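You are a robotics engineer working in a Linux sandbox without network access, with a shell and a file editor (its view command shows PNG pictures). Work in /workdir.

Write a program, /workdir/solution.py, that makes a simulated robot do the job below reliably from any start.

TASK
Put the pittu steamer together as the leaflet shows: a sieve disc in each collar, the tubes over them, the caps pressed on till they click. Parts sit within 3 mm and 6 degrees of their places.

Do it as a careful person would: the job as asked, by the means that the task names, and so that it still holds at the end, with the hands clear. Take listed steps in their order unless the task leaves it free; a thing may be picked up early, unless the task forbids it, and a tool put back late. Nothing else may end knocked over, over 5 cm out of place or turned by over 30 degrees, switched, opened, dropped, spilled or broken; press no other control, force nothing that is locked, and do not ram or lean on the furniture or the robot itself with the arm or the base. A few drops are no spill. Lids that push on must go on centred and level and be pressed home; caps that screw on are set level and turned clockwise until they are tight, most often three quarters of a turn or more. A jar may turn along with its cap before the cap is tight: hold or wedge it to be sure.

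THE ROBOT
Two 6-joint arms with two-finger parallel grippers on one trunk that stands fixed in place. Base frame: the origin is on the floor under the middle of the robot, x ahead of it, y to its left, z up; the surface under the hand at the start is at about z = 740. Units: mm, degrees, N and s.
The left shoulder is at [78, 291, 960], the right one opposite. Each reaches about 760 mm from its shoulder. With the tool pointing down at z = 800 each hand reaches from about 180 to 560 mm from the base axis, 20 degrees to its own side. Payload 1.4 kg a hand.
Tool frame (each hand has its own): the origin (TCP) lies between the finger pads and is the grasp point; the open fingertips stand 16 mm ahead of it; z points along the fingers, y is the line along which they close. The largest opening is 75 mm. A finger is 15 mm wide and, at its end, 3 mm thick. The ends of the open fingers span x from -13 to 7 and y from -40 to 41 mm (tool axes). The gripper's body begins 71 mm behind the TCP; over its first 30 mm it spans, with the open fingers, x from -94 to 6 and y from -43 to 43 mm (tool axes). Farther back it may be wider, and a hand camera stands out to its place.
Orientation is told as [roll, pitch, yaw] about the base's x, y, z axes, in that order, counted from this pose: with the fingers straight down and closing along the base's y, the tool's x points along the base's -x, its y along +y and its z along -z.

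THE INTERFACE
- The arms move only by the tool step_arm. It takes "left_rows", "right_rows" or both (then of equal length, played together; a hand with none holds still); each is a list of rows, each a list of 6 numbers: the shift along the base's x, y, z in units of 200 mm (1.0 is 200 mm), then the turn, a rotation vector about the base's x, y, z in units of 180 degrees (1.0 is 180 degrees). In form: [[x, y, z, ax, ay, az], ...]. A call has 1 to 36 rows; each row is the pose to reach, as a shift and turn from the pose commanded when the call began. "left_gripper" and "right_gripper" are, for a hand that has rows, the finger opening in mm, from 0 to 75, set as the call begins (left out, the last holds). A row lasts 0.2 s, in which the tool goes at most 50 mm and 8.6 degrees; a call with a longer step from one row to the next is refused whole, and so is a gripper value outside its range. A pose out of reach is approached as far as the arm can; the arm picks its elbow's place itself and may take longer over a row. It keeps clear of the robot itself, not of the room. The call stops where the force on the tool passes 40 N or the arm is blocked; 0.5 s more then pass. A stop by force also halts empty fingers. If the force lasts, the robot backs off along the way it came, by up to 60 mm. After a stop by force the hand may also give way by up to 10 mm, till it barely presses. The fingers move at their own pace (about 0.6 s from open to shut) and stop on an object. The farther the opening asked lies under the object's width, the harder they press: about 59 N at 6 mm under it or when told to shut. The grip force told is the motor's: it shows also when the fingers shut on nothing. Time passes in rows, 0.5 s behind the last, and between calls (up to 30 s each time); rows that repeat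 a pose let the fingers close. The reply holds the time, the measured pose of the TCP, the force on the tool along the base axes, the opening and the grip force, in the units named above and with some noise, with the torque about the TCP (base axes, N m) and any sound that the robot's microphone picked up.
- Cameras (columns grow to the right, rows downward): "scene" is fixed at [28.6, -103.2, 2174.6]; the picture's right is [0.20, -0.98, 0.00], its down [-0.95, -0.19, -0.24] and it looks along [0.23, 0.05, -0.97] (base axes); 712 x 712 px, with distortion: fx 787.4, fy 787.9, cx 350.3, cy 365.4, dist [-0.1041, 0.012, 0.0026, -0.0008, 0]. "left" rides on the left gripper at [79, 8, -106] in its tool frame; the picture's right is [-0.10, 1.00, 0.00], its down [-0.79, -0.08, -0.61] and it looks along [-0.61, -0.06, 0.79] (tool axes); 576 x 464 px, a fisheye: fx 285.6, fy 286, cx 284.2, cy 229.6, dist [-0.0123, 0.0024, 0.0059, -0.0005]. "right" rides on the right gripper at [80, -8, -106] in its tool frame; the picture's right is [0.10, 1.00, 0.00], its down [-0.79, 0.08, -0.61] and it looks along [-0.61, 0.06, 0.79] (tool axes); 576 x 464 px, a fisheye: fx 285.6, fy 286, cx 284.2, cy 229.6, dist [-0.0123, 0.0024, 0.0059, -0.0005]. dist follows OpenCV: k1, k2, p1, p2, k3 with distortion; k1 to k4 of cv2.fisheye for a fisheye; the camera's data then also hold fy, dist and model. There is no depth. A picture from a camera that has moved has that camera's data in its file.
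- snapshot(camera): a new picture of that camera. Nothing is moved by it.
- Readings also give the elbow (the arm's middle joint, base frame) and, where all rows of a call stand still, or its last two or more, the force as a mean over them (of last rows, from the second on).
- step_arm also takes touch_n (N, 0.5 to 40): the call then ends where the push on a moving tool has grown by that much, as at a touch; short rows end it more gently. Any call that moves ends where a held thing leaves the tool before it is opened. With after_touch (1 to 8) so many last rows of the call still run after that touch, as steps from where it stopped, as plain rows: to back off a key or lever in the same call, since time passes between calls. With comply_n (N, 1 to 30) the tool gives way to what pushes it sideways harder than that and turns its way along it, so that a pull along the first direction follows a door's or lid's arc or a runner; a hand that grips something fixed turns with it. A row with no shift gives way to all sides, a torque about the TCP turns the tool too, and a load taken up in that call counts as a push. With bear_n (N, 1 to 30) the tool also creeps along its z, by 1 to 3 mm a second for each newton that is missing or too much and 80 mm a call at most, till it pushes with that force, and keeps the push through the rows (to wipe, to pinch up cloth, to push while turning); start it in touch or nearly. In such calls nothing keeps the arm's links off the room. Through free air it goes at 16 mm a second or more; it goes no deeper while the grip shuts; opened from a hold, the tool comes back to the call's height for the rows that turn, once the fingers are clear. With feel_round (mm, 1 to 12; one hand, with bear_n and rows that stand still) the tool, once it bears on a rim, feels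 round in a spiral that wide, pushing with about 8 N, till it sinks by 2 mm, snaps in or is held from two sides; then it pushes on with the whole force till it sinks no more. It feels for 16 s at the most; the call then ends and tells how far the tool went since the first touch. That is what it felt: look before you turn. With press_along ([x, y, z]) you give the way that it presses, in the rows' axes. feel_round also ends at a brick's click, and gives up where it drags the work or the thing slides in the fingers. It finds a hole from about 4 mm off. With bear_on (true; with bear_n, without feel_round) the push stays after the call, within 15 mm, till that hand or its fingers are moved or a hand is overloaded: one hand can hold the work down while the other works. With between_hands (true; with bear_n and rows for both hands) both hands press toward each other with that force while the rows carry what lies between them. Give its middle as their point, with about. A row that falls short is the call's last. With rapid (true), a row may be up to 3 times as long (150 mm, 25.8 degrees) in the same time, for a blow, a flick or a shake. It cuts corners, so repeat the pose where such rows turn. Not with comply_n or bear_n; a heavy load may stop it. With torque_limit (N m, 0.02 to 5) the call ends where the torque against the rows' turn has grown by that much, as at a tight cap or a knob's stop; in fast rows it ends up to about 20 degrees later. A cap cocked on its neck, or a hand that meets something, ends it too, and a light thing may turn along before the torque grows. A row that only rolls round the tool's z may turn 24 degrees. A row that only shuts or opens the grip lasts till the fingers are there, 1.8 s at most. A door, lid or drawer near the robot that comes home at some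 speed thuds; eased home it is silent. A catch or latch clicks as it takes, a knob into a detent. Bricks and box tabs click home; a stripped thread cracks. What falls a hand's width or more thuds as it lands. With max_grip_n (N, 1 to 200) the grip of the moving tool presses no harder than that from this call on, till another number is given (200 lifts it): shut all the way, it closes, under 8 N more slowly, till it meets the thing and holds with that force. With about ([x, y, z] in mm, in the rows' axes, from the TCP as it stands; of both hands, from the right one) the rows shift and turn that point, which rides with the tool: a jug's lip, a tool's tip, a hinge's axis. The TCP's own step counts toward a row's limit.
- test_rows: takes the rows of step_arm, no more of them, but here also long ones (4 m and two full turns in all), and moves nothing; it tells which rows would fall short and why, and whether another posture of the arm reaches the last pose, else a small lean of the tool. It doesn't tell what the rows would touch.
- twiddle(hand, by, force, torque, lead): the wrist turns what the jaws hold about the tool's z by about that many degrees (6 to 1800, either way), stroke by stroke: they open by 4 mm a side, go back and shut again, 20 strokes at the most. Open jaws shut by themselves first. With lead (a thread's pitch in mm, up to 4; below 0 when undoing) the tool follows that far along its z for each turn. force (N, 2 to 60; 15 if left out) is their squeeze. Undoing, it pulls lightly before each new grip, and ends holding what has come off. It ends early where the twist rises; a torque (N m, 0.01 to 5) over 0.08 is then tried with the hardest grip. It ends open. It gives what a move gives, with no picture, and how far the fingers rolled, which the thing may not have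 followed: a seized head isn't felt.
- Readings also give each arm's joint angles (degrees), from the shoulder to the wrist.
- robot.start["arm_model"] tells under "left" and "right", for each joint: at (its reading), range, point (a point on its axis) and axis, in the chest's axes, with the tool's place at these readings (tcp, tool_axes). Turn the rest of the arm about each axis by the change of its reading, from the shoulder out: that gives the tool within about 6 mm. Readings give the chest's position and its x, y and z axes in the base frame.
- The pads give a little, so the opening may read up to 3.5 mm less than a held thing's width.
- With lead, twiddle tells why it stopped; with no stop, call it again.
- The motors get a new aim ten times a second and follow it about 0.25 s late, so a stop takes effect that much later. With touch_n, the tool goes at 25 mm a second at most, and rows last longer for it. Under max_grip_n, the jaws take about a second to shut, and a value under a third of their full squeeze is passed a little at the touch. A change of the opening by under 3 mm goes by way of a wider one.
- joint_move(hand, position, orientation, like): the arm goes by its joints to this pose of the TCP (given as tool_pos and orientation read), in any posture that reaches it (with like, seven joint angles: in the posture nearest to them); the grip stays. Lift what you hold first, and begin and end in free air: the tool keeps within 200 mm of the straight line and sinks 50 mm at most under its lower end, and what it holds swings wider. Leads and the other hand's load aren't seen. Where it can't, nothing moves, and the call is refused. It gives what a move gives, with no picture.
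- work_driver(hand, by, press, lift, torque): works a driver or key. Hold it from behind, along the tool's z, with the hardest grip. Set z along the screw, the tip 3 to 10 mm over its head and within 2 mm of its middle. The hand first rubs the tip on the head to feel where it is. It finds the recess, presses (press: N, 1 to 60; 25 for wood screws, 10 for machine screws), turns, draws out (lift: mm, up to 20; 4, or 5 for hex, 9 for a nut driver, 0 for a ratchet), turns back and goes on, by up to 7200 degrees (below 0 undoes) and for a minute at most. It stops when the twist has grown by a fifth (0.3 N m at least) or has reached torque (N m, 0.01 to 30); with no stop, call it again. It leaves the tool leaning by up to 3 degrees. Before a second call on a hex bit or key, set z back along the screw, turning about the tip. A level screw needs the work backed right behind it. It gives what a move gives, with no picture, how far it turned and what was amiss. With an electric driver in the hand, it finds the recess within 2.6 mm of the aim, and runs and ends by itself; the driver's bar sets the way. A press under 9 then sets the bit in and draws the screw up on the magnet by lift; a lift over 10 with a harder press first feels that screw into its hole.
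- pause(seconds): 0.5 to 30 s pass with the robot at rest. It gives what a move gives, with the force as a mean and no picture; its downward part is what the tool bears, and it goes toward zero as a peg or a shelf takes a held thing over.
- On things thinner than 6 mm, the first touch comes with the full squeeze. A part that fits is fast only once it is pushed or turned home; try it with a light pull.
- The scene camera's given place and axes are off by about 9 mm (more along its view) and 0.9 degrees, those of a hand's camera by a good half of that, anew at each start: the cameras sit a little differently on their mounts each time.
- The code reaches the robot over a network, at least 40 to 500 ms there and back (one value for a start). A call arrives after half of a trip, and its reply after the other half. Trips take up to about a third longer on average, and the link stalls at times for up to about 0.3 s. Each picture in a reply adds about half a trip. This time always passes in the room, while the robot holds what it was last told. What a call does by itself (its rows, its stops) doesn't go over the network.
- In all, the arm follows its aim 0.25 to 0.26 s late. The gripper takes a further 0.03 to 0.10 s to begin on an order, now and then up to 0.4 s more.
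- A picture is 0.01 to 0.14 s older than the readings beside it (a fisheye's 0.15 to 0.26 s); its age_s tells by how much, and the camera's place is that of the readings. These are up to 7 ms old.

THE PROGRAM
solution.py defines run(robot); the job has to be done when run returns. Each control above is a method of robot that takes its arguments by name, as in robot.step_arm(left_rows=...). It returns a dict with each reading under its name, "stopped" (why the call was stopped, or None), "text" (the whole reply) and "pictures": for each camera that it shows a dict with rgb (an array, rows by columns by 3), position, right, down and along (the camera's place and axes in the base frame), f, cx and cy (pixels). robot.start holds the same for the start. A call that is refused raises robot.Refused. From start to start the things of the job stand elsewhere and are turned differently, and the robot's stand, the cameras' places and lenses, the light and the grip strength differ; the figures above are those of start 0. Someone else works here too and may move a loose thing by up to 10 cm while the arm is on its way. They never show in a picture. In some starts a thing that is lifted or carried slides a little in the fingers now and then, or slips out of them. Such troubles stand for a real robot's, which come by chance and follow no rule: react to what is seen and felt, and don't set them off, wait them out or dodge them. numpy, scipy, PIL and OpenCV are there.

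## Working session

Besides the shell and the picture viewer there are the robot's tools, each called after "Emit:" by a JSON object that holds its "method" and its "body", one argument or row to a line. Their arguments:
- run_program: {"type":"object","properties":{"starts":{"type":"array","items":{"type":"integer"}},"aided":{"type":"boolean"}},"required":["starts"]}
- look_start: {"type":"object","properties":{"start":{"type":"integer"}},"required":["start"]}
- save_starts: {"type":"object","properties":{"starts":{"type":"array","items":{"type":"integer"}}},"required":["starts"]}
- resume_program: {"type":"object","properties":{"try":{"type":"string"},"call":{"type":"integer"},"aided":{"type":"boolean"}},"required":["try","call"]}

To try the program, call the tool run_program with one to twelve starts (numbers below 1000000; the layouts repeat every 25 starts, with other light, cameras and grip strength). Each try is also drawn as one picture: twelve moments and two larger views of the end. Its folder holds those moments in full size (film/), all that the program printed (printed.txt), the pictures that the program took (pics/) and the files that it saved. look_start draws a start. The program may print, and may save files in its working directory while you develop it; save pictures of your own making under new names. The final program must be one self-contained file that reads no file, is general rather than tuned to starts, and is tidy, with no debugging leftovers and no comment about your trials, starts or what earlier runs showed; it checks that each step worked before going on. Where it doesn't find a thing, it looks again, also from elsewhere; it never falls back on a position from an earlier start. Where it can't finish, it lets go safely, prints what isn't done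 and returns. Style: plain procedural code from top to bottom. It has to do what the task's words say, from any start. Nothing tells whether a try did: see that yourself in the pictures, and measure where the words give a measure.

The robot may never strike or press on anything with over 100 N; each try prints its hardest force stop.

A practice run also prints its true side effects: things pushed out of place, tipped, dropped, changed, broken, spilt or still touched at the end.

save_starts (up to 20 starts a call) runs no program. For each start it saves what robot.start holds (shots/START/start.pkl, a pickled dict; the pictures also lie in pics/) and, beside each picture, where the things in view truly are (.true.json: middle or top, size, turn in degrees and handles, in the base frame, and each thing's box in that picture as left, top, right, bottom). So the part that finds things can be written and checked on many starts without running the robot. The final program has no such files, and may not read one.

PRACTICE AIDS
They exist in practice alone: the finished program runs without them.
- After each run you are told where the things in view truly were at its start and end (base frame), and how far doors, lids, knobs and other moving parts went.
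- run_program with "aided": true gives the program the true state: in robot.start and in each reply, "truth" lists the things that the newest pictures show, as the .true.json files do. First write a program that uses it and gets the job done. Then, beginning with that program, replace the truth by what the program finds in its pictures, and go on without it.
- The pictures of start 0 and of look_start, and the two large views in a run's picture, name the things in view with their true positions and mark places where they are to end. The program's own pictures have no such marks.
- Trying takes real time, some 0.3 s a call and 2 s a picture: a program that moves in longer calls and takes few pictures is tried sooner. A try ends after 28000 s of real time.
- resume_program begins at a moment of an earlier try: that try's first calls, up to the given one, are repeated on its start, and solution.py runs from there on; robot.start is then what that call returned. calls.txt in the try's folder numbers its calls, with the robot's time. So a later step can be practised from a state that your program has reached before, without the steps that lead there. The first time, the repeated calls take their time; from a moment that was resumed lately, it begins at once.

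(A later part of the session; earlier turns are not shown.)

```bash
cd /workdir && cat src/5_planner.py
```

```text
# ---------------------------------------------------------------- keeping clear

REST = np.array([-12.0, -22.0, 105.0, 80.0, 90.0, 0.0])
CLUTTER_HEIGHT = 270.0
TRUNK = ((175.0, 865.0), (130.0, 1000.0))
ROOMY = 30.0
TIGHT = 5.0


def on_map(values, points):
    """The values of a map of the table under points."""
    cells = np.clip(np.round((points[..., :2] - AREA_CORNER) / CELL).astype(int), 0, np.array(AREA_CELLS) - 1)
    return values[cells[..., 0], cells[..., 1]]


def gaps_to(part, points):
    local = carry(inv(part_pose(part)), points)
    out, z = np.hypot(local[..., 0], local[..., 1]), local[..., 2]
    return np.min([np.hypot(np.maximum(out - radius, 0), np.maximum(np.maximum(low - z, z - high), 0))
                   for radius, low, high in SHAPES[part["kind"]]["solids"]], axis=0)


def clearance(job, arm, postures, opening, load=None, skip=()):
    """The least gap between the arm with its load (kind, pose in the tool's frame) and all else, for each posture.

    The parts in skip are meant to be touched by the fingers and the load, and so is the table, by the load.
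    """
    centres, radii = body_balls(arm, postures, opening)
    gaps = centres[..., 2] - TABLE - radii + 14 * (radii < 2)
    if load is not None:
        points = carry(links(arm["hand"], true_base(arm), postures)[-1] @ load[1], skin(load[0]))
        centres, radii = np.concatenate([centres, points], 1), np.r_[radii, np.zeros(points.shape[1])]
        gaps = np.c_[gaps, points[..., 2] - TABLE + (ROOMY if skip else 0)]
    for front, top in TRUNK:
        beside = np.hypot(np.maximum(centres[..., 0] - front, 0), np.maximum(centres[..., 2] - top, 0))
        gaps = np.minimum(gaps, np.where(radii < 40, beside - radii + 8, np.inf))
    above = np.maximum(centres[..., 2] - TABLE - CLUTTER_HEIGHT, 0)
    room = on_map(job["room"], centres)
    gaps = np.minimum(gaps, np.where(above > 0, np.hypot(np.maximum(room, 0), above), room) - radii)
    for part in known(job):
        if part["arm"] is None:
            gaps = np.minimum(gaps, gaps_to(part, centres) - radii + ROOMY * (radii < 2) * (part in skip))
    for other in job["arms"].values():
        if other is not arm:
            balls, sizes = body_balls(other, true_joints(other)[None], other["opening"])
            for ball, size in zip(balls[0, sizes > 10][::2], sizes[sizes > 10][::2]):
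                gaps = np.minimum(gaps, norm(centres - ball, axis=2) - radii - size - 40)
    return gaps.min(1)


def route(job, arm, goal, opening):
    """The postures by which to reach goal with room to spare, or None where there is no way."""
    nodes, load = [true_joints(arm), goal, REST], arm["held"] and (arm["held"]["kind"], arm["held"]["pose"])
    for end in nodes[:2]:
        pose = tool_pose(arm, end)
        inward = -circle(np.radians([bearing_of(arm["hand"], pose[:3, 3])]))[0]
        detours = [joints_for(arm, shift(*(inward * pull + UP * rise)) @ pose)
                   for rise in (0, 50, 110, 170, 230) for pull in (0, 70, 150) if rise or pull]
        nodes += [joints for joints in detours if joints is not None]
    nodes = np.array(nodes)
    lengths = norm((nodes[:, None] - nodes) * (8, 8, 6, 4, 3, 1.5), axis=2)
    weights, checked = lengths + 60, np.zeros(lengths.shape, bool)
    least = min(2, clearance(job, arm, nodes[:1], opening, load)[0] - 2)
    while True:
        totals, before = dijkstra(weights, indices=0, return_predecessors=True)
        path = [1]
        while path[0]:
            path.insert(0, before[path[0]])
        legs = [(a, b) for a, b in zip(path, path[1:]) if not checked[a, b]]
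        if not legs:
            log("  route", len(path) - 1, round(totals[1]), len(nodes), checked.sum() // 2, level=2)  #dev
            return nodes[path[1:]] if totals[1] < 1e6 else None
        for a, b in legs:
            postures = np.linspace(nodes[a], nodes[b], int(lengths[a, b] / 18) + 3)[1:-1]
            gaps = clearance(job, arm, postures, opening, load)
            crowding = np.mean(np.maximum(ROOMY + 10 - gaps, 0) ** 2) / 40
            weights[a, b] = weights[b, a] = 60 + lengths[a, b] * (1 + crowding) + 1e6 * (gaps.min() < least)
            checked[a, b] = checked[b, a] = True


# ---------------------------------------------------------------- choosing grips and places
# A grip: at is the point of the part that is gripped, ahead how far that lies beyond the TCP, width the part's width
# there, open the opening round it, back how far from it the empty hand waits, leans how the fingers may lean.
# A grip with tips is for a part that has fallen over. At each lean it is let go that far from upright: it then
# rights itself or, tipped by more than FALLEN, lies where it can be gripped better.
# A step: the part goes on a part of another kind, at one of points, depth deep; it arrives so high over its seat,
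# best within reach of a shoulder. A hold: the tool's pose in the frame of the part, with the tool facing along x.

STEEP, FLAT = (0, 10, 18, 26, 33, 39, 45, 52), (60, 68, 75, 82)
GRIPS = [
    dict(kind="pot", at=(0, 84, 75), ahead=6, width=4.4, open=40, back=50, leans=STEEP),
    dict(kind="pot", at=(0, -84, 75), ahead=6, width=4.4, open=40, back=50, leans=STEEP),
    dict(kind="lid", at=(0, 52, 23), ahead=9, width=48.5, open=68, back=45, leans=STEEP),
    dict(kind="lid", at=(0, -52, 23), ahead=9, width=48.5, open=68, back=45, leans=STEEP),
    dict(kind="disc", at=(0, 0, 16), ahead=9, width=10.5, open=30, back=45, leans=STEEP),
    dict(kind="tube", at=(0, 0, 76), ahead=0, width=59.0, open=75, back=85, leans=STEEP),
    dict(kind="tube", at=(0, 0, 108), ahead=0, width=53.0, open=75, back=60, leans=FLAT),
    dict(kind="cap", at=(0, 0, 26), ahead=7, width=18.2, open=40, back=40, leans=STEEP),
    dict(kind="disc", at=(0, 0, 1), ahead=9, width=41.0, open=62, back=50,
         leans=(100, 110, -100, -110, 135, 160, -130), tips=(52, 52, -52, -52, 128, 128, -128)),
    dict(kind="tube", at=(0, 0, 72), ahead=3, width=59.0, open=75, back=70,
         leans=(50, 65, -50, -60, 100, 125, -92), tips=(0, 0, 0, 0, 90, 90, -90)),
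    dict(kind="tube", at=(0, 0, 108), ahead=3, width=53.0, open=75, back=60, leans=(70, 85, -70, -80), tips=(0,) * 4),
    dict(kind="cap", at=(0, 0, 6), ahead=9, width=58.0, open=75, back=55,
         leans=(100, 112, -100, -112, 148, 173, -140), tips=(52, 52, -52, -52, 141, 141, -141)),
]
STEPS = {
    "lid": dict(on="pot", points=[UP * 74], depth=8, over=45, reach=520),
    "disc": dict(on="lid", points=[centre + UP * 21 for centre in COLLARS], depth=5, over=40, reach=505),
    "tube": dict(on="lid", points=[centre + UP * 10 for centre in COLLARS], depth=16, over=68, reach=485),
    "cap": dict(on="tube", points=[UP * 114], depth=11, over=42, reach=455),
}
SWINGS = np.array([0, 20, -20, 40, -40, 65, -65])
ALL_ROUND = np.arange(-120, 121, 15)
FALLEN = 60.0
LIFT = 40.0
AWKWARD = 40.0
NO_PLAN = dict(cost=np.inf)


def tool_at(hold, frame, yaw):
    """The tool pose, facing yaw, that has a part lie like frame."""
    return frame @ turn(2, float(yaw)) @ hold


def present_hold(arm):
    back = inv(arm["held"]["pose"])
    return turn(2, -np.degrees(np.arctan2(-back[0, 1], back[1, 1]))) @ back


def seat_place(seat):
    """A seat is a part and a point in its frame, or None and a point on the table."""
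    return np.array(seat[1]) if seat[0] is None else carry(seat[0]["pose"], seat[1])


def height_of_arrival(part, seat):
    return LIFT if seat[0] is None else STEPS[part["kind"]]["over"]


def best_yaw(job, way, frame, yaws, lift, skip, load=None):
    """The least cost of holding a part like frame, lifting it there and drawing back, and the yaw that has it."""
    arm, grip, options = way["arm"], way["grip"], []
    for yaw in yaws:
        pose = tool_at(way["hold"], frame, yaw)
        swing = abs((yaw - bearing_of(arm["hand"], frame[:3, 3]) + 180) % 360 - 180)
        poses = pose, shift(0, 0, lift) @ pose, pose @ shift(0, 0, -grip["back"] / 2), pose @ shift(0, 0, -grip["back"])
        postures = [joints_for(arm, each) for each in poses if swing < 70 or "tips" in grip]
        if postures and all(joints is not None for joints in postures):
            options.append((yaw, swing, postures))
    if not options:
        return np.inf, None
    yaws, swings, postures = map(np.array, zip(*options))
    laden = clearance(job, arm, postures[:, :2].reshape(-1, 6), grip["open"], load, skip)
    empty = clearance(job, arm, postures[:, 2:].reshape(-1, 6), grip["open"], None, skip)
    gaps = np.minimum(laden, empty).reshape(-1, 2).min(1)
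    spare = np.minimum(postures - JOINT_LOW, JOINT_HIGH - postures)[..., 3:].min((1, 2))
    costs = (0.15 * swings + 0.3 * abs(way["lean"] - 20) + np.maximum(62 - postures[..., 2].min(1), 0) ** 2 / 40
             + np.maximum(8 - spare, 0) ** 2 / 4 + np.maximum(ROOMY - gaps, 0) ** 2 / 20)
    costs[gaps < TIGHT] = np.inf
    return costs.min(), yaws[costs.argmin()]


def ways_to_hold(job, kind, fallen=False):
    """Each arm, grip and lean for a kind of part, with the hold and the part's pose over its seat as it is let go."""
    return [dict(arm=arm, grip=grip, lean=lean, hold=aim(grip["at"], 0.0, float(lean)) @ shift(0, 0, -grip["ahead"]),
                 tip=abs(tip), release=resting(kind, 14 * (0 < abs(tip) < FALLEN), tip))
            for arm in job["arms"].values() for grip in GRIPS if grip["kind"] == kind and ("tips" in grip) == fallen
            for lean, tip in zip(grip["leans"], grip.get("tips", np.zeros(len(grip["leans"]))))]


def ways_to_grip(job, part):
    """Each way to grip a part, with its cost. The lid is gripped by a collar, across the line to its middle."""
    if part["arm"] is not None:
        return [dict(part["arm"]["plan"], hold=present_hold(part["arm"]), cost=0.0)]
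    ways, (frame, heading) = [], untwisted(part["pose"])
    skip = stack_of(part) + (known(job, "pot") + known(job, "lid")) * int(frame[2, 3] > TABLE + 60)
    for way in ways_to_hold(job, part["kind"], tilt_of(frame) > FALLEN):
        yaws = bearing_of(way["arm"]["hand"], frame[:3, 3]) + SWINGS
        if part["kind"] == "lid":
            yaws = yaw_of(inv(frame) @ part["pose"]) + np.array([0, 120, 240]) - 90 * np.sign(way["grip"]["at"][1])
        elif "tips" in way["grip"]:
            yaws = [heading + 180 * (way["lean"] < 0)]
        cost, yaw = best_yaw(job, way, frame, yaws, LIFT, skip)
        cost += 15 * part["failed"].count((way["arm"]["hand"], way["lean"])) + 5 * len(part["failed"])
        if yaw is not None:
            ways.append(dict(way, cost=cost, part=part, grasp=inv(part["pose"]) @ tool_at(way["hold"], frame, yaw)))
    return sorted(ways, key=lambda way: way["cost"])


def strain_at(job, way, part, seat):
    """The cost of setting the part in seat, and the yaw for it. A hand that leans far sees little of the seat."""
    skip, foot, lying = [part] + stack_of(seat[0]) + seated(job, "disc"), seat_place(seat), way["tip"] > FALLEN
    swings = ALL_ROUND[abs(ALL_ROUND) >= 90 * lying] if "tips" in way["grip"] else SWINGS
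    cost, yaw = best_yaw(job, dict(way, hold=way["release"] @ way["hold"]), shift(*foot),
                         bearing_of(way["arm"]["hand"], foot) + swings, height_of_arrival(part, seat), skip,
                         (part["kind"], inv(way["hold"])))
    return cost + 4 * max(way["lean"] - 39, 0) * (seat[0] is not None) + 80 * lying, yaw


def plan_move(job, part, seats):
    """The cheapest way to bring part to one of seats, a list of (seat, its own cost), in one go."""
    best = NO_PLAN
    for way in ways_to_grip(job, part):
        for seat, extra in seats:
            if way["cost"] + extra < best["cost"]:
                strain, yaw = strain_at(job, way, part, seat)
                if way["cost"] + extra + strain < best["cost"]:
                    best = dict(way, cost=way["cost"] + extra + strain, strain=strain, seat=seat, yaw=yaw)
    return best


def cheapest(plans):
    return min([NO_PLAN, *plans], key=lambda plan: plan["cost"])


def shoulder_near(part):
    return nominal_base("left" if part_pose(part)[1, 3] > 0 else "right")[:2, 3]


def free_seats(job, kind):
    """The seats that still wait for this kind of part; those farthest from the arm cost least."""
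    taken = [seat_place(part["seat"]) for part in seated(job, kind)]
    seats = [(parent, point) for parent in known(job, STEPS[kind]["on"]) for point in STEPS[kind]["points"]
             if all(norm(seat_place((parent, point)) - place) > 10 for place in taken)]
    shoulder = np.mean([shoulder_near(part) for part in loose(job, kind)], axis=0)
    spans = [norm(seat_place(seat)[:2] - shoulder) for seat in seats]
    return [(seat, (max(spans) - span) * (0.6 if kind == "tube" else 0.1)) for seat, span in zip(seats, spans)]


def gap_beside(part, places, radius):
    """The gap on the table between a part and something of this radius at one or many places."""
    shape, pose = SHAPES[part["kind"]], part_pose(part)
    reach = np.hypot(shape["radius"], shape["height"] / 2 * norm(pose[:2, 2]))
    return norm(places - middle_of(part["kind"], pose)[:2], axis=-1) - reach - radius


def choose_site(job, pot):
    """Where to build: in easy reach of the arms, with the fewest things to move first."""
    sites = np.vstack([pot["pose"][:2, 3], cell_places()[::2, ::2].reshape(-1, 2)])
    costs = np.where((on_map(job["floor"], sites) < 115) | (sites[:, 0] < 395), np.inf, 45.0)
    costs[0] = np.inf if astray(pot) else 0
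    for part in loose(job):
        if part is not pot:
            beyond = np.maximum(norm(sites - shoulder_near(part), axis=1) - STEPS[part["kind"]]["reach"], 0)
            costs += beyond**2 / (150 if part["kind"] == "lid" else 450)
            costs[1:] += (gap_beside(part, sites[1:], 96) < 12) * (300 if part["kind"] == "lid" else 22)
    return sites[costs.argmin()]


def plan_aside(job, part, site):
    """A move of the part to a spot on the table with room round it, in easy reach and out of the steamer's way."""
    spots, radius, seats = cell_places()[::5, ::5].reshape(-1, 2), SHAPES[part["kind"]]["radius"], []
    room = np.min([on_map(job["floor"], spots) - radius, norm(spots - site, axis=1) - 130 - radius]
                  + [gap_beside(other, spots, radius) for other in known(job) if other["arm"] is None], axis=0)
    for hand in SIDE:
        shoulder = nominal_base(hand)[:2, 3]
        costs = (abs(norm(spots - shoulder, axis=1) - 430) / 10 + np.maximum(60 - room, 0) ** 2 / 60
                 + abs(spots[:, 1] - shoulder[1]) / 60 + np.maximum(norm(site - shoulder) - 450, 0) / 5)
        costs[room < 15] = np.inf
        for _ in range(6):
            best = costs.argmin()
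            seats.append(((None, np.r_[spots[best], TABLE]), costs[best]))
            costs[norm(spots - spots[best], axis=1) < 55] = np.inf
    return plan_move(job, part, seats)


def plan_site(job, pot):
    """The next move toward having the pot in easy reach, if one is needed and can be made."""
    site = choose_site(job, pot)
    if pot["moves"] > 0 or len(pot["failed"]) > 2 or norm(site - pot["pose"][:2, 3]) < 1:
        return NO_PLAN
    in_the_way = [part for part in loose(job) if part is not pot and gap_beside(part, site, 96) < 12]
    if in_the_way:
        return cheapest(plan_aside(job, part, site) for part in in_the_way)
    return plan_move(job, pot, [((None, np.r_[site, TABLE]), 0)])


def is_awkward(job, plan):
    """Whether the part would go in far more easily if it could be gripped in another way."""
    part, seat = plan["part"], plan["seat"]
    return any(strain_at(job, way, part, seat)[0] < plan["strain"] - AWKWARD for way in ways_to_hold(job, part["kind"]))


def plan_next(job, kind):
    """The next move toward seating a part of this kind.

    In turn: what is held, what has fallen, bringing the pot nearer, the part itself, and making room for it.
    """
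    pot, parts = known(job, "pot")[0], [part for part in loose(job, kind) if not astray(part)]
    site = part_pose(pot)[:2, 3]
    for arm in job["arms"].values():
        if arm["held"] is not None:
            again = arm["held"] in parts and arm["held"]["failed"].count((arm["hand"], arm["plan"]["lean"])) < 2
            fit = again and "tips" not in arm["plan"]["grip"]
            plan = plan_move(job, arm["held"], free_seats(job, kind)) if fit else NO_PLAN
            return plan if plan is not NO_PLAN else plan_aside(job, arm["held"], site)
    plan = cheapest(plan_aside(job, part, site) for part in loose(job)
                    if part is not pot and astray(part) and len(part["failed"]) < 6)
    if plan is NO_PLAN and kind == "lid" and all(part["seat"] is None for part in parts):
        plan = plan_site(job, pot)
    if plan is not NO_PLAN:
        return plan
    plan = cheapest(plan_move(job, part, free_seats(job, kind)) for part in parts)
    if plan is NO_PLAN or is_awkward(job, plan):
        relay = cheapest(plan_aside(job, part, site) for part in parts if part["moves"] < 2)
        plan = plan if relay is NO_PLAN else relay
    if plan is NO_PLAN:
        near = [other for other in loose(job) if other is not pot and other["moves"] < 2 and any(
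            other is not part and gap_beside(part, other["pose"][:2, 3], 0) < 150 for part in loose(job, kind))]
        plan = cheapest(plan_aside(job, other, site) for other in near)
    return plan
```

```bash
cd /workdir && cat src/6_survey.py
```

```text
# ---------------------------------------------------------------- looking

VIEWS = (((340, 230, 1000), -25, 10), ((370, 340, 970), 15, 15), ((470, 200, 980), 0, 30))
SURE = {"lid": 0.6, "pot": 0.7, "cap": 0.72, "disc": 0.62, "tube": 0.45}
FALLS = {  # how a fallen part may lie: the height of what bears it, and its tilt
    "pot": ((0, 12), (0, 24)),
    "lid": ((0, 14), (0, 28), (0, 42), (0, 56), (80, 0), (66, 12)),
    "disc": ((0, 128), (84, 0), (86, 22), (97, 0)),
    "cap": ((0, 141), (84, 20), (99, 0), (205, 0), (190, 25)),
    "tube": ((0, 90), (84, 0), (99, 0), (99, 90)),
}


def view_pose(hand, view):
    (x, y, z), yaw, lean = view
    return aim((x, y * SIDE[hand], z), yaw * SIDE[hand], lean)


def snap(job, camera, fingers_too=False):
    picture = job["robot"].snapshot(camera=camera)["pictures"][camera]
    if fingers_too:
        fit_mount(job, prepare(job, camera, picture, True))
    shot = prepare(job, camera, picture)
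    shot["rgb"] = picture["rgb"]  #dev
    return shot


def check_all(job, shot, first=()):
    """Tracks the parts in the picture, those in first at first and farther round. Returns the total quality.

    A loose part that is missed more often than seen is given up.
    """
    covered = seated(job, "disc") + [pot for pot in known(job, "pot") for lid in known(job, "lid")
                                     if norm(part_pose(lid)[:3, 3] - part_pose(pot)[:3, 3] - UP * 74) < 30]
    total = 0.0
    for part in [*first] + [part for part in known(job) if part not in first]:
        amounts = (1.0, 4.0, 12.0) if part["arm"] else (1.5, 6.0) if part["done"] else (2.5, 10.0)
        fit = None if part in covered else track(job, shot, part, amounts if part in first else (1.0,))
        part["seen"] = fit and True  #dev
        if part in first:
            part["found"] = fit and True
        near = part in first or shot["camera"] == "scene" or norm((part_pose(part) - shot["pose"])[:3, 3]) < 350
        if fit or fit is False and near:
            part["trust"] = min(part["trust"] + 1, 2) if fit else max(part["trust"] - 1, -2)
            total += fit and fit["quality"]
        if part["trust"] < 0 and part["arm"] is None and not part["done"]:
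            log("  GIVENUP", part["kind"], part["pose"][:3, 3])  #dev
            give_up(part)
    shot["pose"] = camera_pose(job, shot["camera"])
    return total


def register(job, shot):
    """Tracks the parts while the camera's place is still in doubt: from several parts in turn, keeping the best."""
    owners = [job, job["scene"], *job["arms"].values(), *job["parts"]]
    before, trials = [dict(owner) for owner in owners], []
    for first in known(job)[:2] + known(job, "cap") + known(job, "disc")[:1] or [None]:
        job["spread"] = job["spread"].copy()
        total = check_all(job, shot, [first] if first else [])
        trials.append((total, [dict(owner) for owner in owners]))
        for owner, state in zip(owners, before):
            owner.update(state)
    log("  register", [round(t[0], 1) for t in trials])  #dev
    for owner, state in zip(owners, max(trials, key=lambda trial: trial[0])[1]):
        owner.update(state)
    shot["pose"] = camera_pose(job, shot["camera"])


def observe(job, camera, first=()):
    """Takes a picture and tracks the parts in it."""
    shot = snap(job, camera)
    check_all(job, shot, first)
    report(job, shot, first)  #dev
    return shot


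def look_again(job, arm, parts):
    """Looks from the other hand for those of the parts that this hand's picture did not show."""
    unsure = [part for part in parts if part["pose"] is not None and not part["found"]]
    if unsure:
        observe(job, next(hand for hand in SIDE if hand != arm["hand"]), unsure)


def vacant_for(job, radius):
    """The cells in the arms' range where something of this radius has room beside the known parts."""
    places = cell_places()
    vacant = np.any([norm(places - nominal_base(hand)[:2, 3], axis=2) < 760 for hand in SIDE], axis=0)
    for other in known(job):
        vacant &= other["arm"] is not None or gap_beside(other, places, radius) > -12
    return vacant


def discover(job, shot):
    """Searches the whole picture for the missing parts, standing on the table."""
    for kind in (kind for kind in SURE if missing(job, kind)):
        radius = SHAPES[kind]["radius"]
        scores, counts = score_map(shot, kind, blockers_of(job, None), shift(0, 0, TABLE), vacant_for(job, radius))
        peaks = best_cells(scores * (counts > 0.3), len(missing(job, kind)) + 4, 1.6 * radius)
        candidates = [best_turn(shot, kind, shift(*place, TABLE)) for place, score in peaks
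                      if score > 0.25 and on_wood(shot, kind, place)]
        job.setdefault("cands", []).extend((shot["camera"], kind, *each) for each in candidates)  #dev
        for pose, score in sorted(candidates, key=lambda candidate: -candidate[1]):
            for part in missing(job, kind)[:1] if score > SURE[kind] else ():
                part.update(pose=pose, trust=0)
                enter(job, shot, part)
                log("found", shot["camera"], kind, pose[:2, 3], round(score, 2))  #dev
                if not track(job, shot, part, (2.0,)):
                    give_up(part)
    measure_room(job)


def hunt(job, shots, part, falls):
    """Searches several pictures together for a missing part, which stands on the table or lies in one of these ways."""
    kind, blockers, candidates = part["kind"], blockers_of(job, None), []
    blurred = [dict(shot, cues=cv2.GaussianBlur(shot["cues"], (0, 0), 1.2)) for shot in shots]
    on_pot = sum((gap_beside(pot, cell_places(), 0) < 5 for pot in known(job, "pot")), np.zeros(AREA_CELLS)) > 0
    for support, tilt in ((0, 0), *falls):
        region = on_pot if support else vacant_for(job, 0 if tilt else SHAPES[kind]["radius"])
        region = region & (job["inside"] > 0) & (job["room"] > -10) if tilt else region
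        for heading in range(0, 360, 360 if tilt == 0 else 15 if tilt == 90 else 30 if tilt > 30 else 45):
            rest = turn(2, float(heading)) @ resting(kind, TABLE + support, tilt)
            maps = np.array([score_map(shot, kind, blockers, rest, region) for shot in blurred])
            scores = maps.prod(1).sum(0) / (maps[:, 1].sum(0) + 0.7)
            candidates += [(shift(*place, 0) @ rest, score) for place, score in best_cells(scores, 4, 30) if score > 0]
    candidates = [pose for pose, score in sorted(candidates, key=lambda candidate: -candidate[1]) if all(
        norm(middle_of(kind, pose) - middle_of(other, at)) > SHAPES[kind]["radius"] * (other not in ("pot", "lid"))
        for other, at in blockers)]
    fits = [(shift(0, 0, 0), 0.0)]
    for pose in candidates[:16]:
        turned = max((best_turn(shot, kind, pose) for shot in shots), key=lambda option: option[1])[0]
        pose, score = polish(shots, kind, turned, blockers, job["random"])
        fits.append((pose, score - 0.1 * sum(norm((pose - before)[:3, 3]) < 15 for before in part["hunts"])))
    job["fits"] = fits  #dev
    pose, score = max(fits, key=lambda fit: fit[1])
    part["hunts"].append(pose)
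    log("hunted", kind, score, middle_of(kind, pose), tilt_of(pose), untwisted(pose)[1])  #dev
    if score > 0.35:
        part.update(pose=pose, trust=2)
        forget(job, part, slack_of(part, 3.0) + np.eye(6) * 0.05**2)
        measure_room(job)


def measure_room(job):
    """Maps how far each cell is from other things (room), and from them or the table's edge (floor).

    Where a part stands there is nothing else, and a small patch of clutter there was that part.
    """
    blobs = ndimage.label(job["clutter"])[0]
    areas = np.bincount(blobs.ravel()) * CELL**2
    for part in (part for part in loose(job) if part["arm"] is None):
        under = gap_beside(part, cell_places(), 0) < 10
        small = areas[blobs] < 3000 + 6 * SHAPES[part["kind"]]["radius"] ** 2
        job["clutter"] &= ~(under | small & np.isin(blobs, blobs[under]))
    job["room"] = CELL * (ndimage.distance_transform_edt(~job["clutter"])
                          - ndimage.distance_transform_edt(job["clutter"]))
    job["floor"] = np.minimum(job["room"], job["inside"])


def enter(job, shot, part):
    """Gives a newly found part the doubt of the camera that found it."""
    forget(job, part, slack_of(part, 4.0) + np.eye(6) * 0.05**2)
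    middle = middle_of(part["kind"], part["pose"])
    sight = middle - shot["pose"][:3, 3]
    effect = camera_effect(job, shot["camera"], middle)[:3]
    tie = np.eye(len(job["spread"]))
    tie[part["slot"]:part["slot"] + 2] += effect[:2] - np.outer(sight[:2] / sight[2], effect[2])
    job["spread"] = tie @ job["spread"] @ tie.T


def map_table(job, shots):
    """Maps the cells that other things take up, and how far each cell lies inside the table's front edge."""
    places = cell_places()
    feet = np.dstack([places, np.full(AREA_CELLS, TABLE)])
    wood, other = np.zeros((2, *AREA_CELLS), bool)
    for shot in shots:
        mask, spots = shot["mask"].copy(), pixels(shot, feet)
        for part in known(job):
            corners = pixels(shot, carry(part_pose(part), skin(part["kind"])))
            cv2.fillConvexPoly(mask, cv2.convexHull(corners.astype(np.int32)), 0)
        sight = shot["pose"][:3, 3] - feet
        shown = sample(cv2.erode(mask, np.ones((9, 9), np.uint8)), spots) > 0.99
        shown &= sight[..., 2] > 0.5 * norm(sight, axis=2)
        wooden = abs(sample(shot["cues"], spots)[..., 2]) < 0.6
        wood |= ndimage.binary_opening(shown & wooden, iterations=2)
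        other |= shown & ~wooden
    middle = np.flatnonzero(wood.any(0) & (abs(places[0, :, 1]) < 450))
    across, front = places[0, middle, 1], places[wood.argmax(0)[middle], 0, 0]
    slope = min(np.linspace(-0.5, 0.5, 101), key=lambda k: np.ptp(np.percentile(front - k * across, (10, 60))))
    job["inside"] = places[..., 0] - slope * places[..., 1] - np.percentile(front - slope * across, 35)
    clutter = ndimage.binary_opening(other & ~wood & (job["inside"] > 20))
    blobs = ndimage.label(clutter)[0]
    job["clutter"] = clutter & (np.bincount(blobs.ravel())[blobs] > 40)
    measure_room(job)
    job["dbg"] = wood, other, job["clutter"]  #dev


def survey(job):
    """Calibrates the cameras, finds the parts and maps the table."""
    for hand, arm in job["arms"].items():
        fit_mount(job, prepare(job, hand, job["robot"].start["pictures"][hand], True))
        take_command(job, arm, REST)
    note(job, job["robot"].pause(seconds=1.0))
    for hand in SIDE:
        snap(job, hand, True)
    shots = [snap(job, "scene")]
    discover(job, shots[0])
    for hand, arm in job["arms"].items():
        for view in VIEWS:
            glide(job, arm, [joints_for(arm, view_pose(hand, view))])
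            shots.append(snap(job, hand))
            (register if view is VIEWS[0] else check_all)(job, shots[-1])
            report(job, shots[-1], known(job))  #dev
            discover(job, shots[-1])
        glide(job, arm, [REST])
    shots[0]["pose"] = camera_pose(job, "scene")
    for part in missing(job):
        hunt(job, shots, part, ())
    map_table(job, shots)
```

```bash
cd /workdir && cat src/7_handling.py src/8_main.py
```

```text
# ---------------------------------------------------------------- picking and placing

SEARCH = np.vstack([np.zeros((2, 2)), 1.2 * circle(np.radians(144 * np.arange(5)))[:, :2],
                    2.4 * circle(np.radians(160 * np.arange(9)))[:, :2]])
SHOULDER = np.eye(6)[1]
EMPTY = 2.0


def travel(job, arm, pose, opening=None):
    """Takes the tool to pose by a clear way. Returns whether it got there."""
    goal = joints_for(arm, pose)
    way = None if goal is None else route(job, arm, goal, max(arm["opening"], opening or 0))
    return way is not None and not glide(job, arm, way, opening=opening)


def slide(job, arm, poses, speed=15.0, free=True):
    """Moves the tool in straight lines through poses, as far as they are in reach. Returns whether all went well."""
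    postures = [true_joints(arm)]
    for start, end in zip([tool_pose(arm), *poses], poses):
        step = step_between(start, end)
        shares = np.linspace(0, 1, int(norm(step[:3]) / 12) + 2)[1:]
        postures += [joints_for(arm, nudge(start, step * share)) for share in shares]
    return not glide(job, arm, [joints for joints in postures if joints is not None], speed, free=free)


def take_hold(job, plan):
    """Notes that the part now rides in the fingers, which have drawn it to their middle."""
    arm, part = plan["arm"], plan["part"]
    pose = inv(tool_pose(arm)) @ part["pose"]
    pose[1, 3] = -plan["grip"]["at"][1]
    part.update(pose=pose, arm=arm, seat=None, done=False)
    arm.update(held=part, plan=plan)
    forget(job, part, slack_of(part, 1.5))


def put_in_seat(job, part, seat):
    """Notes that the held part now stands in seat or lies on the table, and ties its estimate to what bears it."""
    parent, pose, effect = seat[0], part_pose(part), part_effect(job, part)
    if part["arm"]["plan"]["tip"] < FALLEN:
        pose = shift(*((*pose[:2, 3], TABLE) if parent is None else seat_place(seat))) @ turn(2, yaw_of(pose))
    part["arm"]["held"] = None
    part.update(pose=pose, arm=None, seat=parent and seat, done=parent is not None, trust=1)
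    tie = np.eye(len(job["spread"]))
    if parent is None:
        tie[states(part)] = effect * np.array([[1], [1], [0], [0], [0], [0]])
    else:
        tie[states(part)] = lever(parent["pose"][:3, 3], pose[:3, 3]) @ part_effect(job, parent)
    job["spread"] = tie @ job["spread"] @ tie.T
    job["spread"][states(part), states(part)] += slack_of(part, 1.0 if parent else 2.0) + np.eye(6) * 1e-3


def still_held(job, arm, beside=()):
    """Checks that the fingers are not empty, and looks for their part and those beside. Returns the picture or None."""
    if arm["held"] is not None and arm["opening"] < EMPTY:
        log("  LOST from the hand", arm["held"]["kind"], arm["opening"])  #dev
        give_up(arm["held"])
    return arm["held"] and observe(job, arm["hand"], [arm["held"], *beside])


def pick(job, plan):
    """Grips the part and lifts it. Returns whether it is in the hand."""
    arm, part, grip, grasp = plan["arm"], plan["part"], plan["grip"], plan["grasp"]
    back = shift(0, 0, -grip["back"])
    if not travel(job, arm, part["pose"] @ grasp @ back, grip["open"]):
        return False
    part["trust"], expected = 0, part["pose"][:3, 3]
    shot = observe(job, arm["hand"], [part])
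    if not part["found"] or norm(part["pose"][:3, 3] - expected) > 18:
        discover(job, shot)
        return False
    if slide(job, arm, [part["pose"] @ grasp @ back, part["pose"] @ grasp]):
        part["trust"] = 1
        observe(job, arm["hand"], [part])
        joints = joints_for(arm, part["pose"] @ grasp)
        if part["found"] is not False and joints is not None:
            settle(job, arm, joints, UP * grip["ahead"], 1.3)
            set_jaws(job, arm, 0)
    log("  gripped", arm["opening"], step_between(part["pose"] @ grasp, tool_pose(arm)))  #dev
    if arm["opening"] < EMPTY or abs(arm["opening"] - grip["width"]) > 3.5:
        set_jaws(job, arm, grip["open"])
        slide(job, arm, [tool_pose(arm) @ back])
        return False
    take_hold(job, plan)
    slide(job, arm, [shift(0, 0, LIFT) @ tool_pose(arm)])
    return bool(still_held(job, arm))


def tool_over(arm, place, yaw):
    return tool_at(arm["plan"]["release"] @ present_hold(arm), shift(*place), yaw)


def height_over(part, seat):
    """How far the held part is from being all the way down."""
    return part_pose(part)[2, 3] - part["arm"]["plan"]["release"][2, 3] - seat_place(seat)[2]


def landing(arm, joints, goal):
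    """Brings the held part to the height of goal by the shoulder alone.

    Returns that posture, the shift that is then left to goal, and the shift that a degree of each joint makes.
    """
    for _ in range(3):
        foot = (tool_pose(arm, joints) @ arm["held"]["pose"])[:3, 3]
        moves = jacobian(arm["hand"], links(arm["hand"], true_base(arm), joints), foot)[:3]
        joints = joints + SHOULDER * (goal[2] - foot[2]) / moves[2, 1]
    return joints, goal - foot, moves


def line_up(job, arm, goal, yaw):
    """Hovers the held part where the shoulder alone lowers it upright onto goal; the wrist makes the fine steps."""
    part, entry = arm["held"], joints_for(arm, tool_over(arm, goal, yaw))
    if entry is None:
        return False
    hover = landing(arm, entry, goal + UP * 8)[0]
    for attempt in range(14):
        now = true_joints(arm)
        landed, off, moves = landing(arm, now, goal)
        trim = np.zeros(6)
        trim[[1, 3, 4]] = np.linalg.solve(moves[:, [1, 3, 4]], off)
        tilt, trimmed_tilt = (tilt_of(tool_pose(arm, joints) @ part["pose"]) for joints in (landed, landed + trim))
        gap, within = part_pose(part)[2, 3] - goal[2], 0.55 + 0.03 * attempt
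        log("  line", attempt, off[:2], "gap", round(gap, 1), "tilt", round(tilt, 2), round(trimmed_tilt, 2), level=2)  #dev
        if 2 < gap < 15 and norm(off[:2]) < within and tilt < 1.2:
            break
        if 3 < gap < 15 and trimmed_tilt < 0.9 + 0.02 * attempt:
            joints = now + trim * (1 - SHOULDER) * (abs(trim) * norm(moves[:2], axis=0) > 0.6 * within)
        else:
            joints = np.where(abs(hover - now) > (0.08, 0.3, 0.15, 0.1, 0.1, 0.3), hover, now)
        if glide(job, arm, [joints]):
            return False
    return True


def find_seat(job, arm, seat, yaw):
    """Lowers the held part onto the rim of its seat, a little aside each time, till it goes in."""
    part = arm["held"]
    depth = STEPS[part["kind"]]["depth"]
    if not slide(job, arm, [tool_over(arm, seat_place(seat) + UP * (depth + 10), yaw)], 12):
        return False
    for offset in SEARCH:
        if not still_held(job, arm, [seat[0]]) or False in (part["found"], seat[0]["found"]):
            return False
        goal = seat_place(seat) + (*offset, depth)
        if not line_up(job, arm, goal, yaw):
            return False
        if glide(job, arm, [landing(arm, true_joints(arm), goal - UP * 10)[0]], 4, free=False):
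            return False
        log("  tapped", offset, part_pose(part)[:3, 3] - seat_place(seat))  #dev
        if height_over(part, seat) < depth - 2.0:
            return True
        glide(job, arm, [landing(arm, true_joints(arm), goal + UP * 9)[0]], 6, free=False)
    return False


def push(job, arm, force):
    """Bears straight down on the held part with this force (N)."""
    frames = links(arm["hand"], nominal_base(arm["hand"]), arm["read"])
    middle = carry(frames[-1], UP * arm["plan"]["grip"]["ahead"])
    command = at_ease(arm) + torques(arm["hand"], frames, middle, force) / STIFFNESS
    send(job, arm, [*np.linspace(arm["command"], command, 4)[1:], command, command])


def press_home(job, arm, seat):
    """Lowers the held part all the way and presses on it, on a cap till it clicks. Returns whether it is home."""
    part = arm["held"]
    slide(job, arm, [shift(0, 0, -height_over(part, seat) - 3) @ tool_pose(arm)], 5, free=False)
    needs_click = part["kind"] == "cap" and seat[0] is not None
    for force in (6, 10, 14, 19, 25) if needs_click else (5, 9):
        push(job, arm, force)
        log("  pushed", force, part_pose(part)[:3, 3] - seat_place(seat), job["clicked"])  #dev
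        if job["clicked"] if needs_click else height_over(part, seat) < 2.5:
            break
    push(job, arm, 2)
    return job["clicked"] or not needs_click


def sits_right(job, shot, part):
    """Checks in the picture that the part is in its seat; where not, its estimate becomes what the picture shows."""
    part["done"] = False
    fit = locate(job, shot, part, 2.0)
    off = step_between(part["pose"], fit["pose"]) if fit else np.zeros(6)
    log("  sits", part["kind"], off if fit else fit, level=1 if fit is not None else 4)  #dev
    if fit is False and part["kind"] == "disc":
        give_up(part)
    elif norm(off[:2]) > 3 or off[2] > 3 or norm(off[3:5]) > (2 if part["kind"] == "lid" else 4):
        part["pose"] = fit["pose"]
        job["spread"][states(part), states(part)] += slack_of(part, 0.7)
    else:
        part["done"] = fit is not False
    return part["done"]


def arrive(job, plan):
    """Brings the held part over its seat. Returns whether both are seen, and under a tube the disc is in place."""
    arm, part, seat = plan["arm"], plan["part"], plan["seat"]
    there = travel(job, arm, tool_over(arm, seat_place(seat) + UP * height_of_arrival(part, seat), plan["yaw"]))
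    parents = stack_of(seat[0])[:1]
    for parent in parents:
        parent["trust"] = 0
    shot = still_held(job, arm, parents)
    if not (there and shot):
        return False
    look_again(job, arm, [part, *parents])
    if any(each["found"] is False or each["pose"] is None for each in [part, *parents] if parents):
        return False
    return all(sits_right(job, shot, disc) for disc in seated(job, "disc")
               if part["kind"] == "tube" and norm(seat_place(disc["seat"]) - seat_place(seat)) < 20)


def place(job, plan):
    """Sets the held part in its seat and lets go. Returns whether it sits there."""
    arm, part, seat = plan["arm"], plan["part"], plan["seat"]
    parent, job["clicked"] = seat[0], False
    if not arrive(job, plan):
        return False
    tipped = 0 < plan["tip"] < FALLEN
    if parent is None:
        slide(job, arm, [tool_over(arm, seat_place(seat) + UP * (0 if tipped else 8), plan["yaw"])], 12)
    if not (tipped or (parent is None or find_seat(job, arm, seat, plan["yaw"])) and press_home(job, arm, seat)):
        slide(job, arm, [shift(0, 0, LIFT) @ tool_pose(arm)])
        still_held(job, arm)
        return False
    put_in_seat(job, part, seat)
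    set_jaws(job, arm, plan["grip"]["open"])
    slide(job, arm, [tool_pose(arm) @ shift(0, 0, -plan["grip"]["back"])])
    part["moves"] += 1
    shot = observe(job, arm["hand"], [parent or part])
    if parent is None:
        return part["found"] is not False
    return job["clicked"] or len(part["failed"]) > 3 or sits_right(job, shot, part)


# ---------------------------------------------------------------- the job

def park(job):
    for arm in job["arms"].values():
        if abs(true_joints(arm) - REST).max() > 8:
            travel(job, arm, tool_pose(arm, REST))


def follow_steamer(job, shot, lid):
    """Finds the half-built steamer again by its lid, after it has been moved as a whole."""
    old = lid["pose"]
    rest = shift(-old[0, 3], -old[1, 3], 0) @ old
    scores, counts = score_map(shot, "lid", [], rest, gap_beside(lid, cell_places(), 0) < 60)
    place = best_cells(scores * (counts > 0.3), 1, 0)[0][0]
    pose, score = best_turn(shot, "lid", shift(*place, 0) @ rest)
    log("follow", old[:2, 3], place, score)  #dev
    if score > 0.35 and norm(place - old[:2, 3]) > 6:
        steamer = [part for part in known(job) if lid in stack_of(part) or part in stack_of(lid)]
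        moved = np.zeros((len(job["spread"]), 6))
        for part in steamer:
            part["pose"] = pose @ inv(old) @ part["pose"]
            moved[states(part)] = lever(pose[:3, 3], part["pose"][:3, 3])
        job["spread"] += moved @ np.diag([4.0, 4.0, 0, 0, 0, 5.0]) ** 2 @ moved.T
        check_all(job, shot, [lid])


def look_over(job, camera):
    """Checks where everything stands in a new picture, and searches it for what is missing."""
    shot = observe(job, camera)
    for lid in seated(job, "lid"):
        if lid["trust"] < 1:
            follow_steamer(job, shot, lid)
    discover(job, shot)
    return shot


def wanted(job):
    """The missing parts that are still worth a search, and the steamer's lid if it was not seen where it belongs."""
    return ([part for part in missing(job) if len(part["hunts"]) < 4]
            + [lid for lid in seated(job, "lid") if lid["trust"] < 0])


def search(job, shots):
    """Looks for what is wanted from the empty hands, and at last in all the pictures together."""
    for hand, arm in job["arms"].items():
        for view in VIEWS:
            for rise in (0, 40, 80) if wanted(job) and arm["held"] is None else ():
                pose = shift(0, 0, rise) @ view_pose(hand, view)
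                joints = joints_for(arm, pose)
                if joints is not None and clearance(job, arm, joints[None], 75)[0] > ROOMY and travel(job, arm, pose, 75):
                    shots.append(look_over(job, hand))
                    break
        park(job)
    for part in wanted(job):
        if part["pose"] is None:
            hunt(job, shots, part, FALLS[part["kind"]])


def take_stock(job):
    """Clears the view, checks where everything stands, and looks for what is missing."""
    park(job)
    shot = look_over(job, "scene")
    for disc in seated(job, "disc"):
        if all(gap_beside(tube, disc["pose"][:2, 3], 0) > 0 for tube in known(job, "tube")):
            sits_right(job, shot, disc)
    search(job, [shot])


def assemble(job):
    """Seats the parts in the leaflet's order, one move at a time, as long as there is a move to make."""
    idle = 0
    for _ in range(50):
        take_stock(job)
        kind = next((part["kind"] for part in job["parts"][1:] if not part["done"]), None)
        if kind is None or idle > 2:
            return
        plan = plan_next(job, kind) if known(job, "pot") else NO_PLAN
        log_plan(plan)  #dev
        idle = idle + 1 if plan is NO_PLAN else 0
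        if idle:
            continue
        arm, part = plan["arm"], plan["part"]
        if not ((arm["held"] is part or pick(job, plan)) and place(job, plan)):
            log("FAILED", part["kind"])  #dev
            part["failed"].append((arm["hand"], plan["lean"]))
            if len(part["failed"]) % 3 == 2 and part["arm"] is None and part["seat"] is None:
                give_up(part)


def empty_hands(job):
    """Sets down whatever is still held and draws the arms back."""
    for arm in job["arms"].values():
        for _ in range(3):
            plan = NO_PLAN if arm["held"] is None else plan_aside(job, arm["held"], AREA_CORNER)
            if plan is not NO_PLAN:
                place(job, plan)
    park(job)


def run(robot):
    job = begin(robot)
    try:
        survey(job)
        dump_map(job)  #dev
        assemble(job)
        empty_hands(job)
    except robot.Refused as refusal:
        print("Stopped, as a move was refused:", refusal)
    undone = [part["kind"] for part in job["parts"][1:] if not part["done"]]
    print("Not in place: " + ", ".join(undone) if undone else "The steamer is put together.")
```

```bash
cd /workdir && for s in 13 17 8; do echo "=== $s"; ls runs/019_start$s | head -3 >/dev/null; grep -E "DROPPED|hunted|PLAN|gripped|FAILED|RECOVERED|STOPPED|LOST|GIVENUP" runs/019_start$s/dev.txt | cut -c1-260 | tail -n +3; done
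```

```text
=== 13
[50 168] hunted tube 0.5534952340388822 [ 530.13 -522.15  769.39] 90.8351310164866 172.60012522272268
[50 168] PLAN lid [565. 283.] -> [422. -30. 814.] left lean 18 yaw -42 cost 3 1
[51 168] RECOVERED tube 0 [([529.0, -524.0, 769.0], 90)]
[57 217]   gripped 18.1 [ 0.33 -0.17  1.24  0.14 -0.14 -0.02]
[75 274]   gripped 18.2 [ 1.2   0.47  0.87 -0.27 -0.22  0.09]
[93 332]   gripped 18.4 [ 1.39  0.15  0.49  0.29 -0.25  0.14]
[112 394]   gripped 10.6 [-0.26 -0.41 -0.2   0.01  0.38  0.02]
[136 467]   gripped 10.8 [ 0.69 -0.58 -0.3   0.03  0.11  0.09]
[158 536]   gripped 10.8 [-1.12  1.26 -0.9  -0.13  0.33 -0.1 ]
[177 594]   gripped 57.9 [-0.34  0.82  0.37 -0.42  0.26  0.03]
[184 620] DROPPED tube 28 [ 590. -170.  740.] [([529.0, -524.0, 769.0], 90, -97.0), ([606.0, -155.0, 770.0], 90, -177.0)]
[199 675] hunted tube 0.5140511975685035 [ 608.42 -153.15  769.92] 87.62120273390849 -90.09004672783853
[199 675] PLAN tube [ 592. -530.] -> [ 370. -250.  740.] right lean -50 yaw -81 cost 75 35
[200 675] RECOVERED tube 0 [([529.0, -524.0, 769.0], 90), ([606.0, -155.0, 770.0], 90)]
=== 17
[52 170] hunted tube 0.5353553579086529 [ 519.14 -448.46  772.16] 92.40597929341014 159.08219305457283
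[52 170] PLAN pot [489. -81.] -> [398. -70. 740.] right lean 18 yaw 34 cost 1 1
[53 170] RECOVERED tube 0 [([520.0, -452.0, 769.0], 90)]
[59 218]   gripped 18.3 [ 0.65 -0.06  1.92  0.08 -0.16  0.22]
[77 277]   gripped 18.3 [ 0.15 -0.8   0.25 -0.03 -0.19 -0.15]
[103 357]   gripped 18.2 [ 0.51  1.4   0.13  0.22 -0.14 -0.07]
[130 458]   gripped 10.5 [-1.26  1.03  1.06  0.04  0.02  0.15]
[150 519]   gripped 10.2 [ 0.12  0.21  0.89 -0.03 -0.21 -0.05]
[159 558] DROPPED disc 79 [ 370. -450.  740.] []
[174 611] hunted disc 0.6590439409214959 [ 384.72 -527.71  747.62] 140.99131323135083 -30.27358635389364
[179 657]   gripped 59.0 [-0.13 -0.22  0.23  0.19  0.07  0.18]
[186 682] DROPPED tube 30 [ 370. -410.  740.] [([-603.0, -665.0, 30.0], 90, -2.0), ([520.0, -452.0, 769.0], 90, 69.0)]
[201 738] hunted tube 0.1565615400494837 [550.84 351.07 755.6 ] 88.49090747614052 -88.1012976723708
[216 824] hunted tube 0.14088338424913588 [ 538.02 -345.27  751.15] 90.88607393032001 112.34073642115396
[231 908] hunted tube 0.1441114190797235 [ 515.53 -342.26  755.48] 82.12758890892728 93.73320081764848
[246 995] hunted tube 0.1209182860875375 [ 508.35 -345.18  761.65] 74.34567316266265 78.5381534064958
[249 995] RECOVERED tube 5 [([520.0, -452.0, 769.0], 90)]
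=== 8
[52 166] hunted tube 0.27666452287259635 [ 425.24 -666.94  778.14] 91.1828307954775 148.04712584949718
[57 211]   gripped 59.5 [ 0.9   0.14 -1.98  0.01  0.07 -0.05]
[66 249] DROPPED tube 30 [ 490. -370.  740.] [([445.0, -309.0, 770.0], 90, -55.0), ([430.0, -669.0, 770.0], 90, 59.0)]
[74 279] hunted tube 0.28521241741052006 [ 448.07 -310.62  772.64] 89.02328987461745 34.317570039736395
[74 279] hunted tube 0.2819258654569534 [ 447.81 -310.53  772.48] 89.7212019172519 33.72431599436247
[82 334] hunted tube 0.2767559811149724 [ 426.8  -668.45  775.49] 90.44557762267398 148.7323249592024
[82 334] hunted tube 0.25404004146053183 [ 429.54 -670.35  772.01] 86.3254549946666 -28.883746825986208
[90 391] hunted tube 0.27898563523313047 [ 448.22 -307.23  779.08] 106.23777145180284 26.19289389863694
[90 391] hunted tube 0.25335125387543056 [ 445.72 -312.11  769.97] 90.42746169602152 -145.57887088502576
[98 450] hunted tube 0.273258956430836 [ 432.71 -676.25  757.62] 92.32484916597365 148.39834185082142
[101 450] RECOVERED tube 5 [([445.0, -309.0, 770.0], 90), ([430.0, -669.0, 770.0], 90)]
[108 505]   gripped 18.4 [ 0.85 -0.44  0.6  -0.21 -0.63  0.15]
[116 537] DROPPED cap 78 [450. 490. 740.] [([423.0, 489.0, 757.0], 141, 177.0)]
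[124 568] hunted cap 0.6295091748246086 [422.31 480.19 769.61] 136.70332125131407 -38.831959039238136
[124 568] PLAN cap [414. 487.] -> [ 510. -230.  740.] left lean 112 yaw -35 cost 112 43
[131 616]   gripped 57.2 [ 0.63  1.15 -0.29 -0.07  0.    0.16]
[144 659] RECOVERED cap 1 []
[151 686]   gripped 10.7 [ 0.14  0.13 -0.57  0.04 -0.2   0.21]
[168 757]   GIVENUP disc [306.82 191.68 740.  ]
[177 796]   gripped 10.4 [-0.31 -0.64 -1.03 -0.02  0.1  -0.24]
[196 857]   gripped 58.0 [-1.11 -0.21  1.65 -0.15  0.17  0.29]
[205 891] DROPPED tube 7 [ 490. -370.  740.] [([441.0, -310.0, 769.0], 90, -59.0), ([710.0, -619.0, 769.0], 90, -56.0), ([430.0, -669.0, 770.0], 90, 59.0)]
[213 919] hunted tube 0.30763775492653844 [ 442.22 -316.31  769.53] 89.52722909938838 31.316218387806437
[221 977] hunted tube 0.2785534303180784 [ 424.6  -672.57  773.84] 91.38514004965326 148.27756861809158
[229 1034] hunted tube 0.25859811795527554 [ 425.61 -672.67  776.23] 85.09691970119648 -28.79030052047771
[237 1090] hunted tube 0.25555639868327734 [ 440.38 -315.41  769.83] 91.47927473223345 -149.4107546219651
[240 1090] RECOVERED tube 5 [([441.0, -310.0, 769.0], 90), ([710.0, -619.0, 769.0], 90), ([430.0, -669.0, 770.0], 90)]
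```

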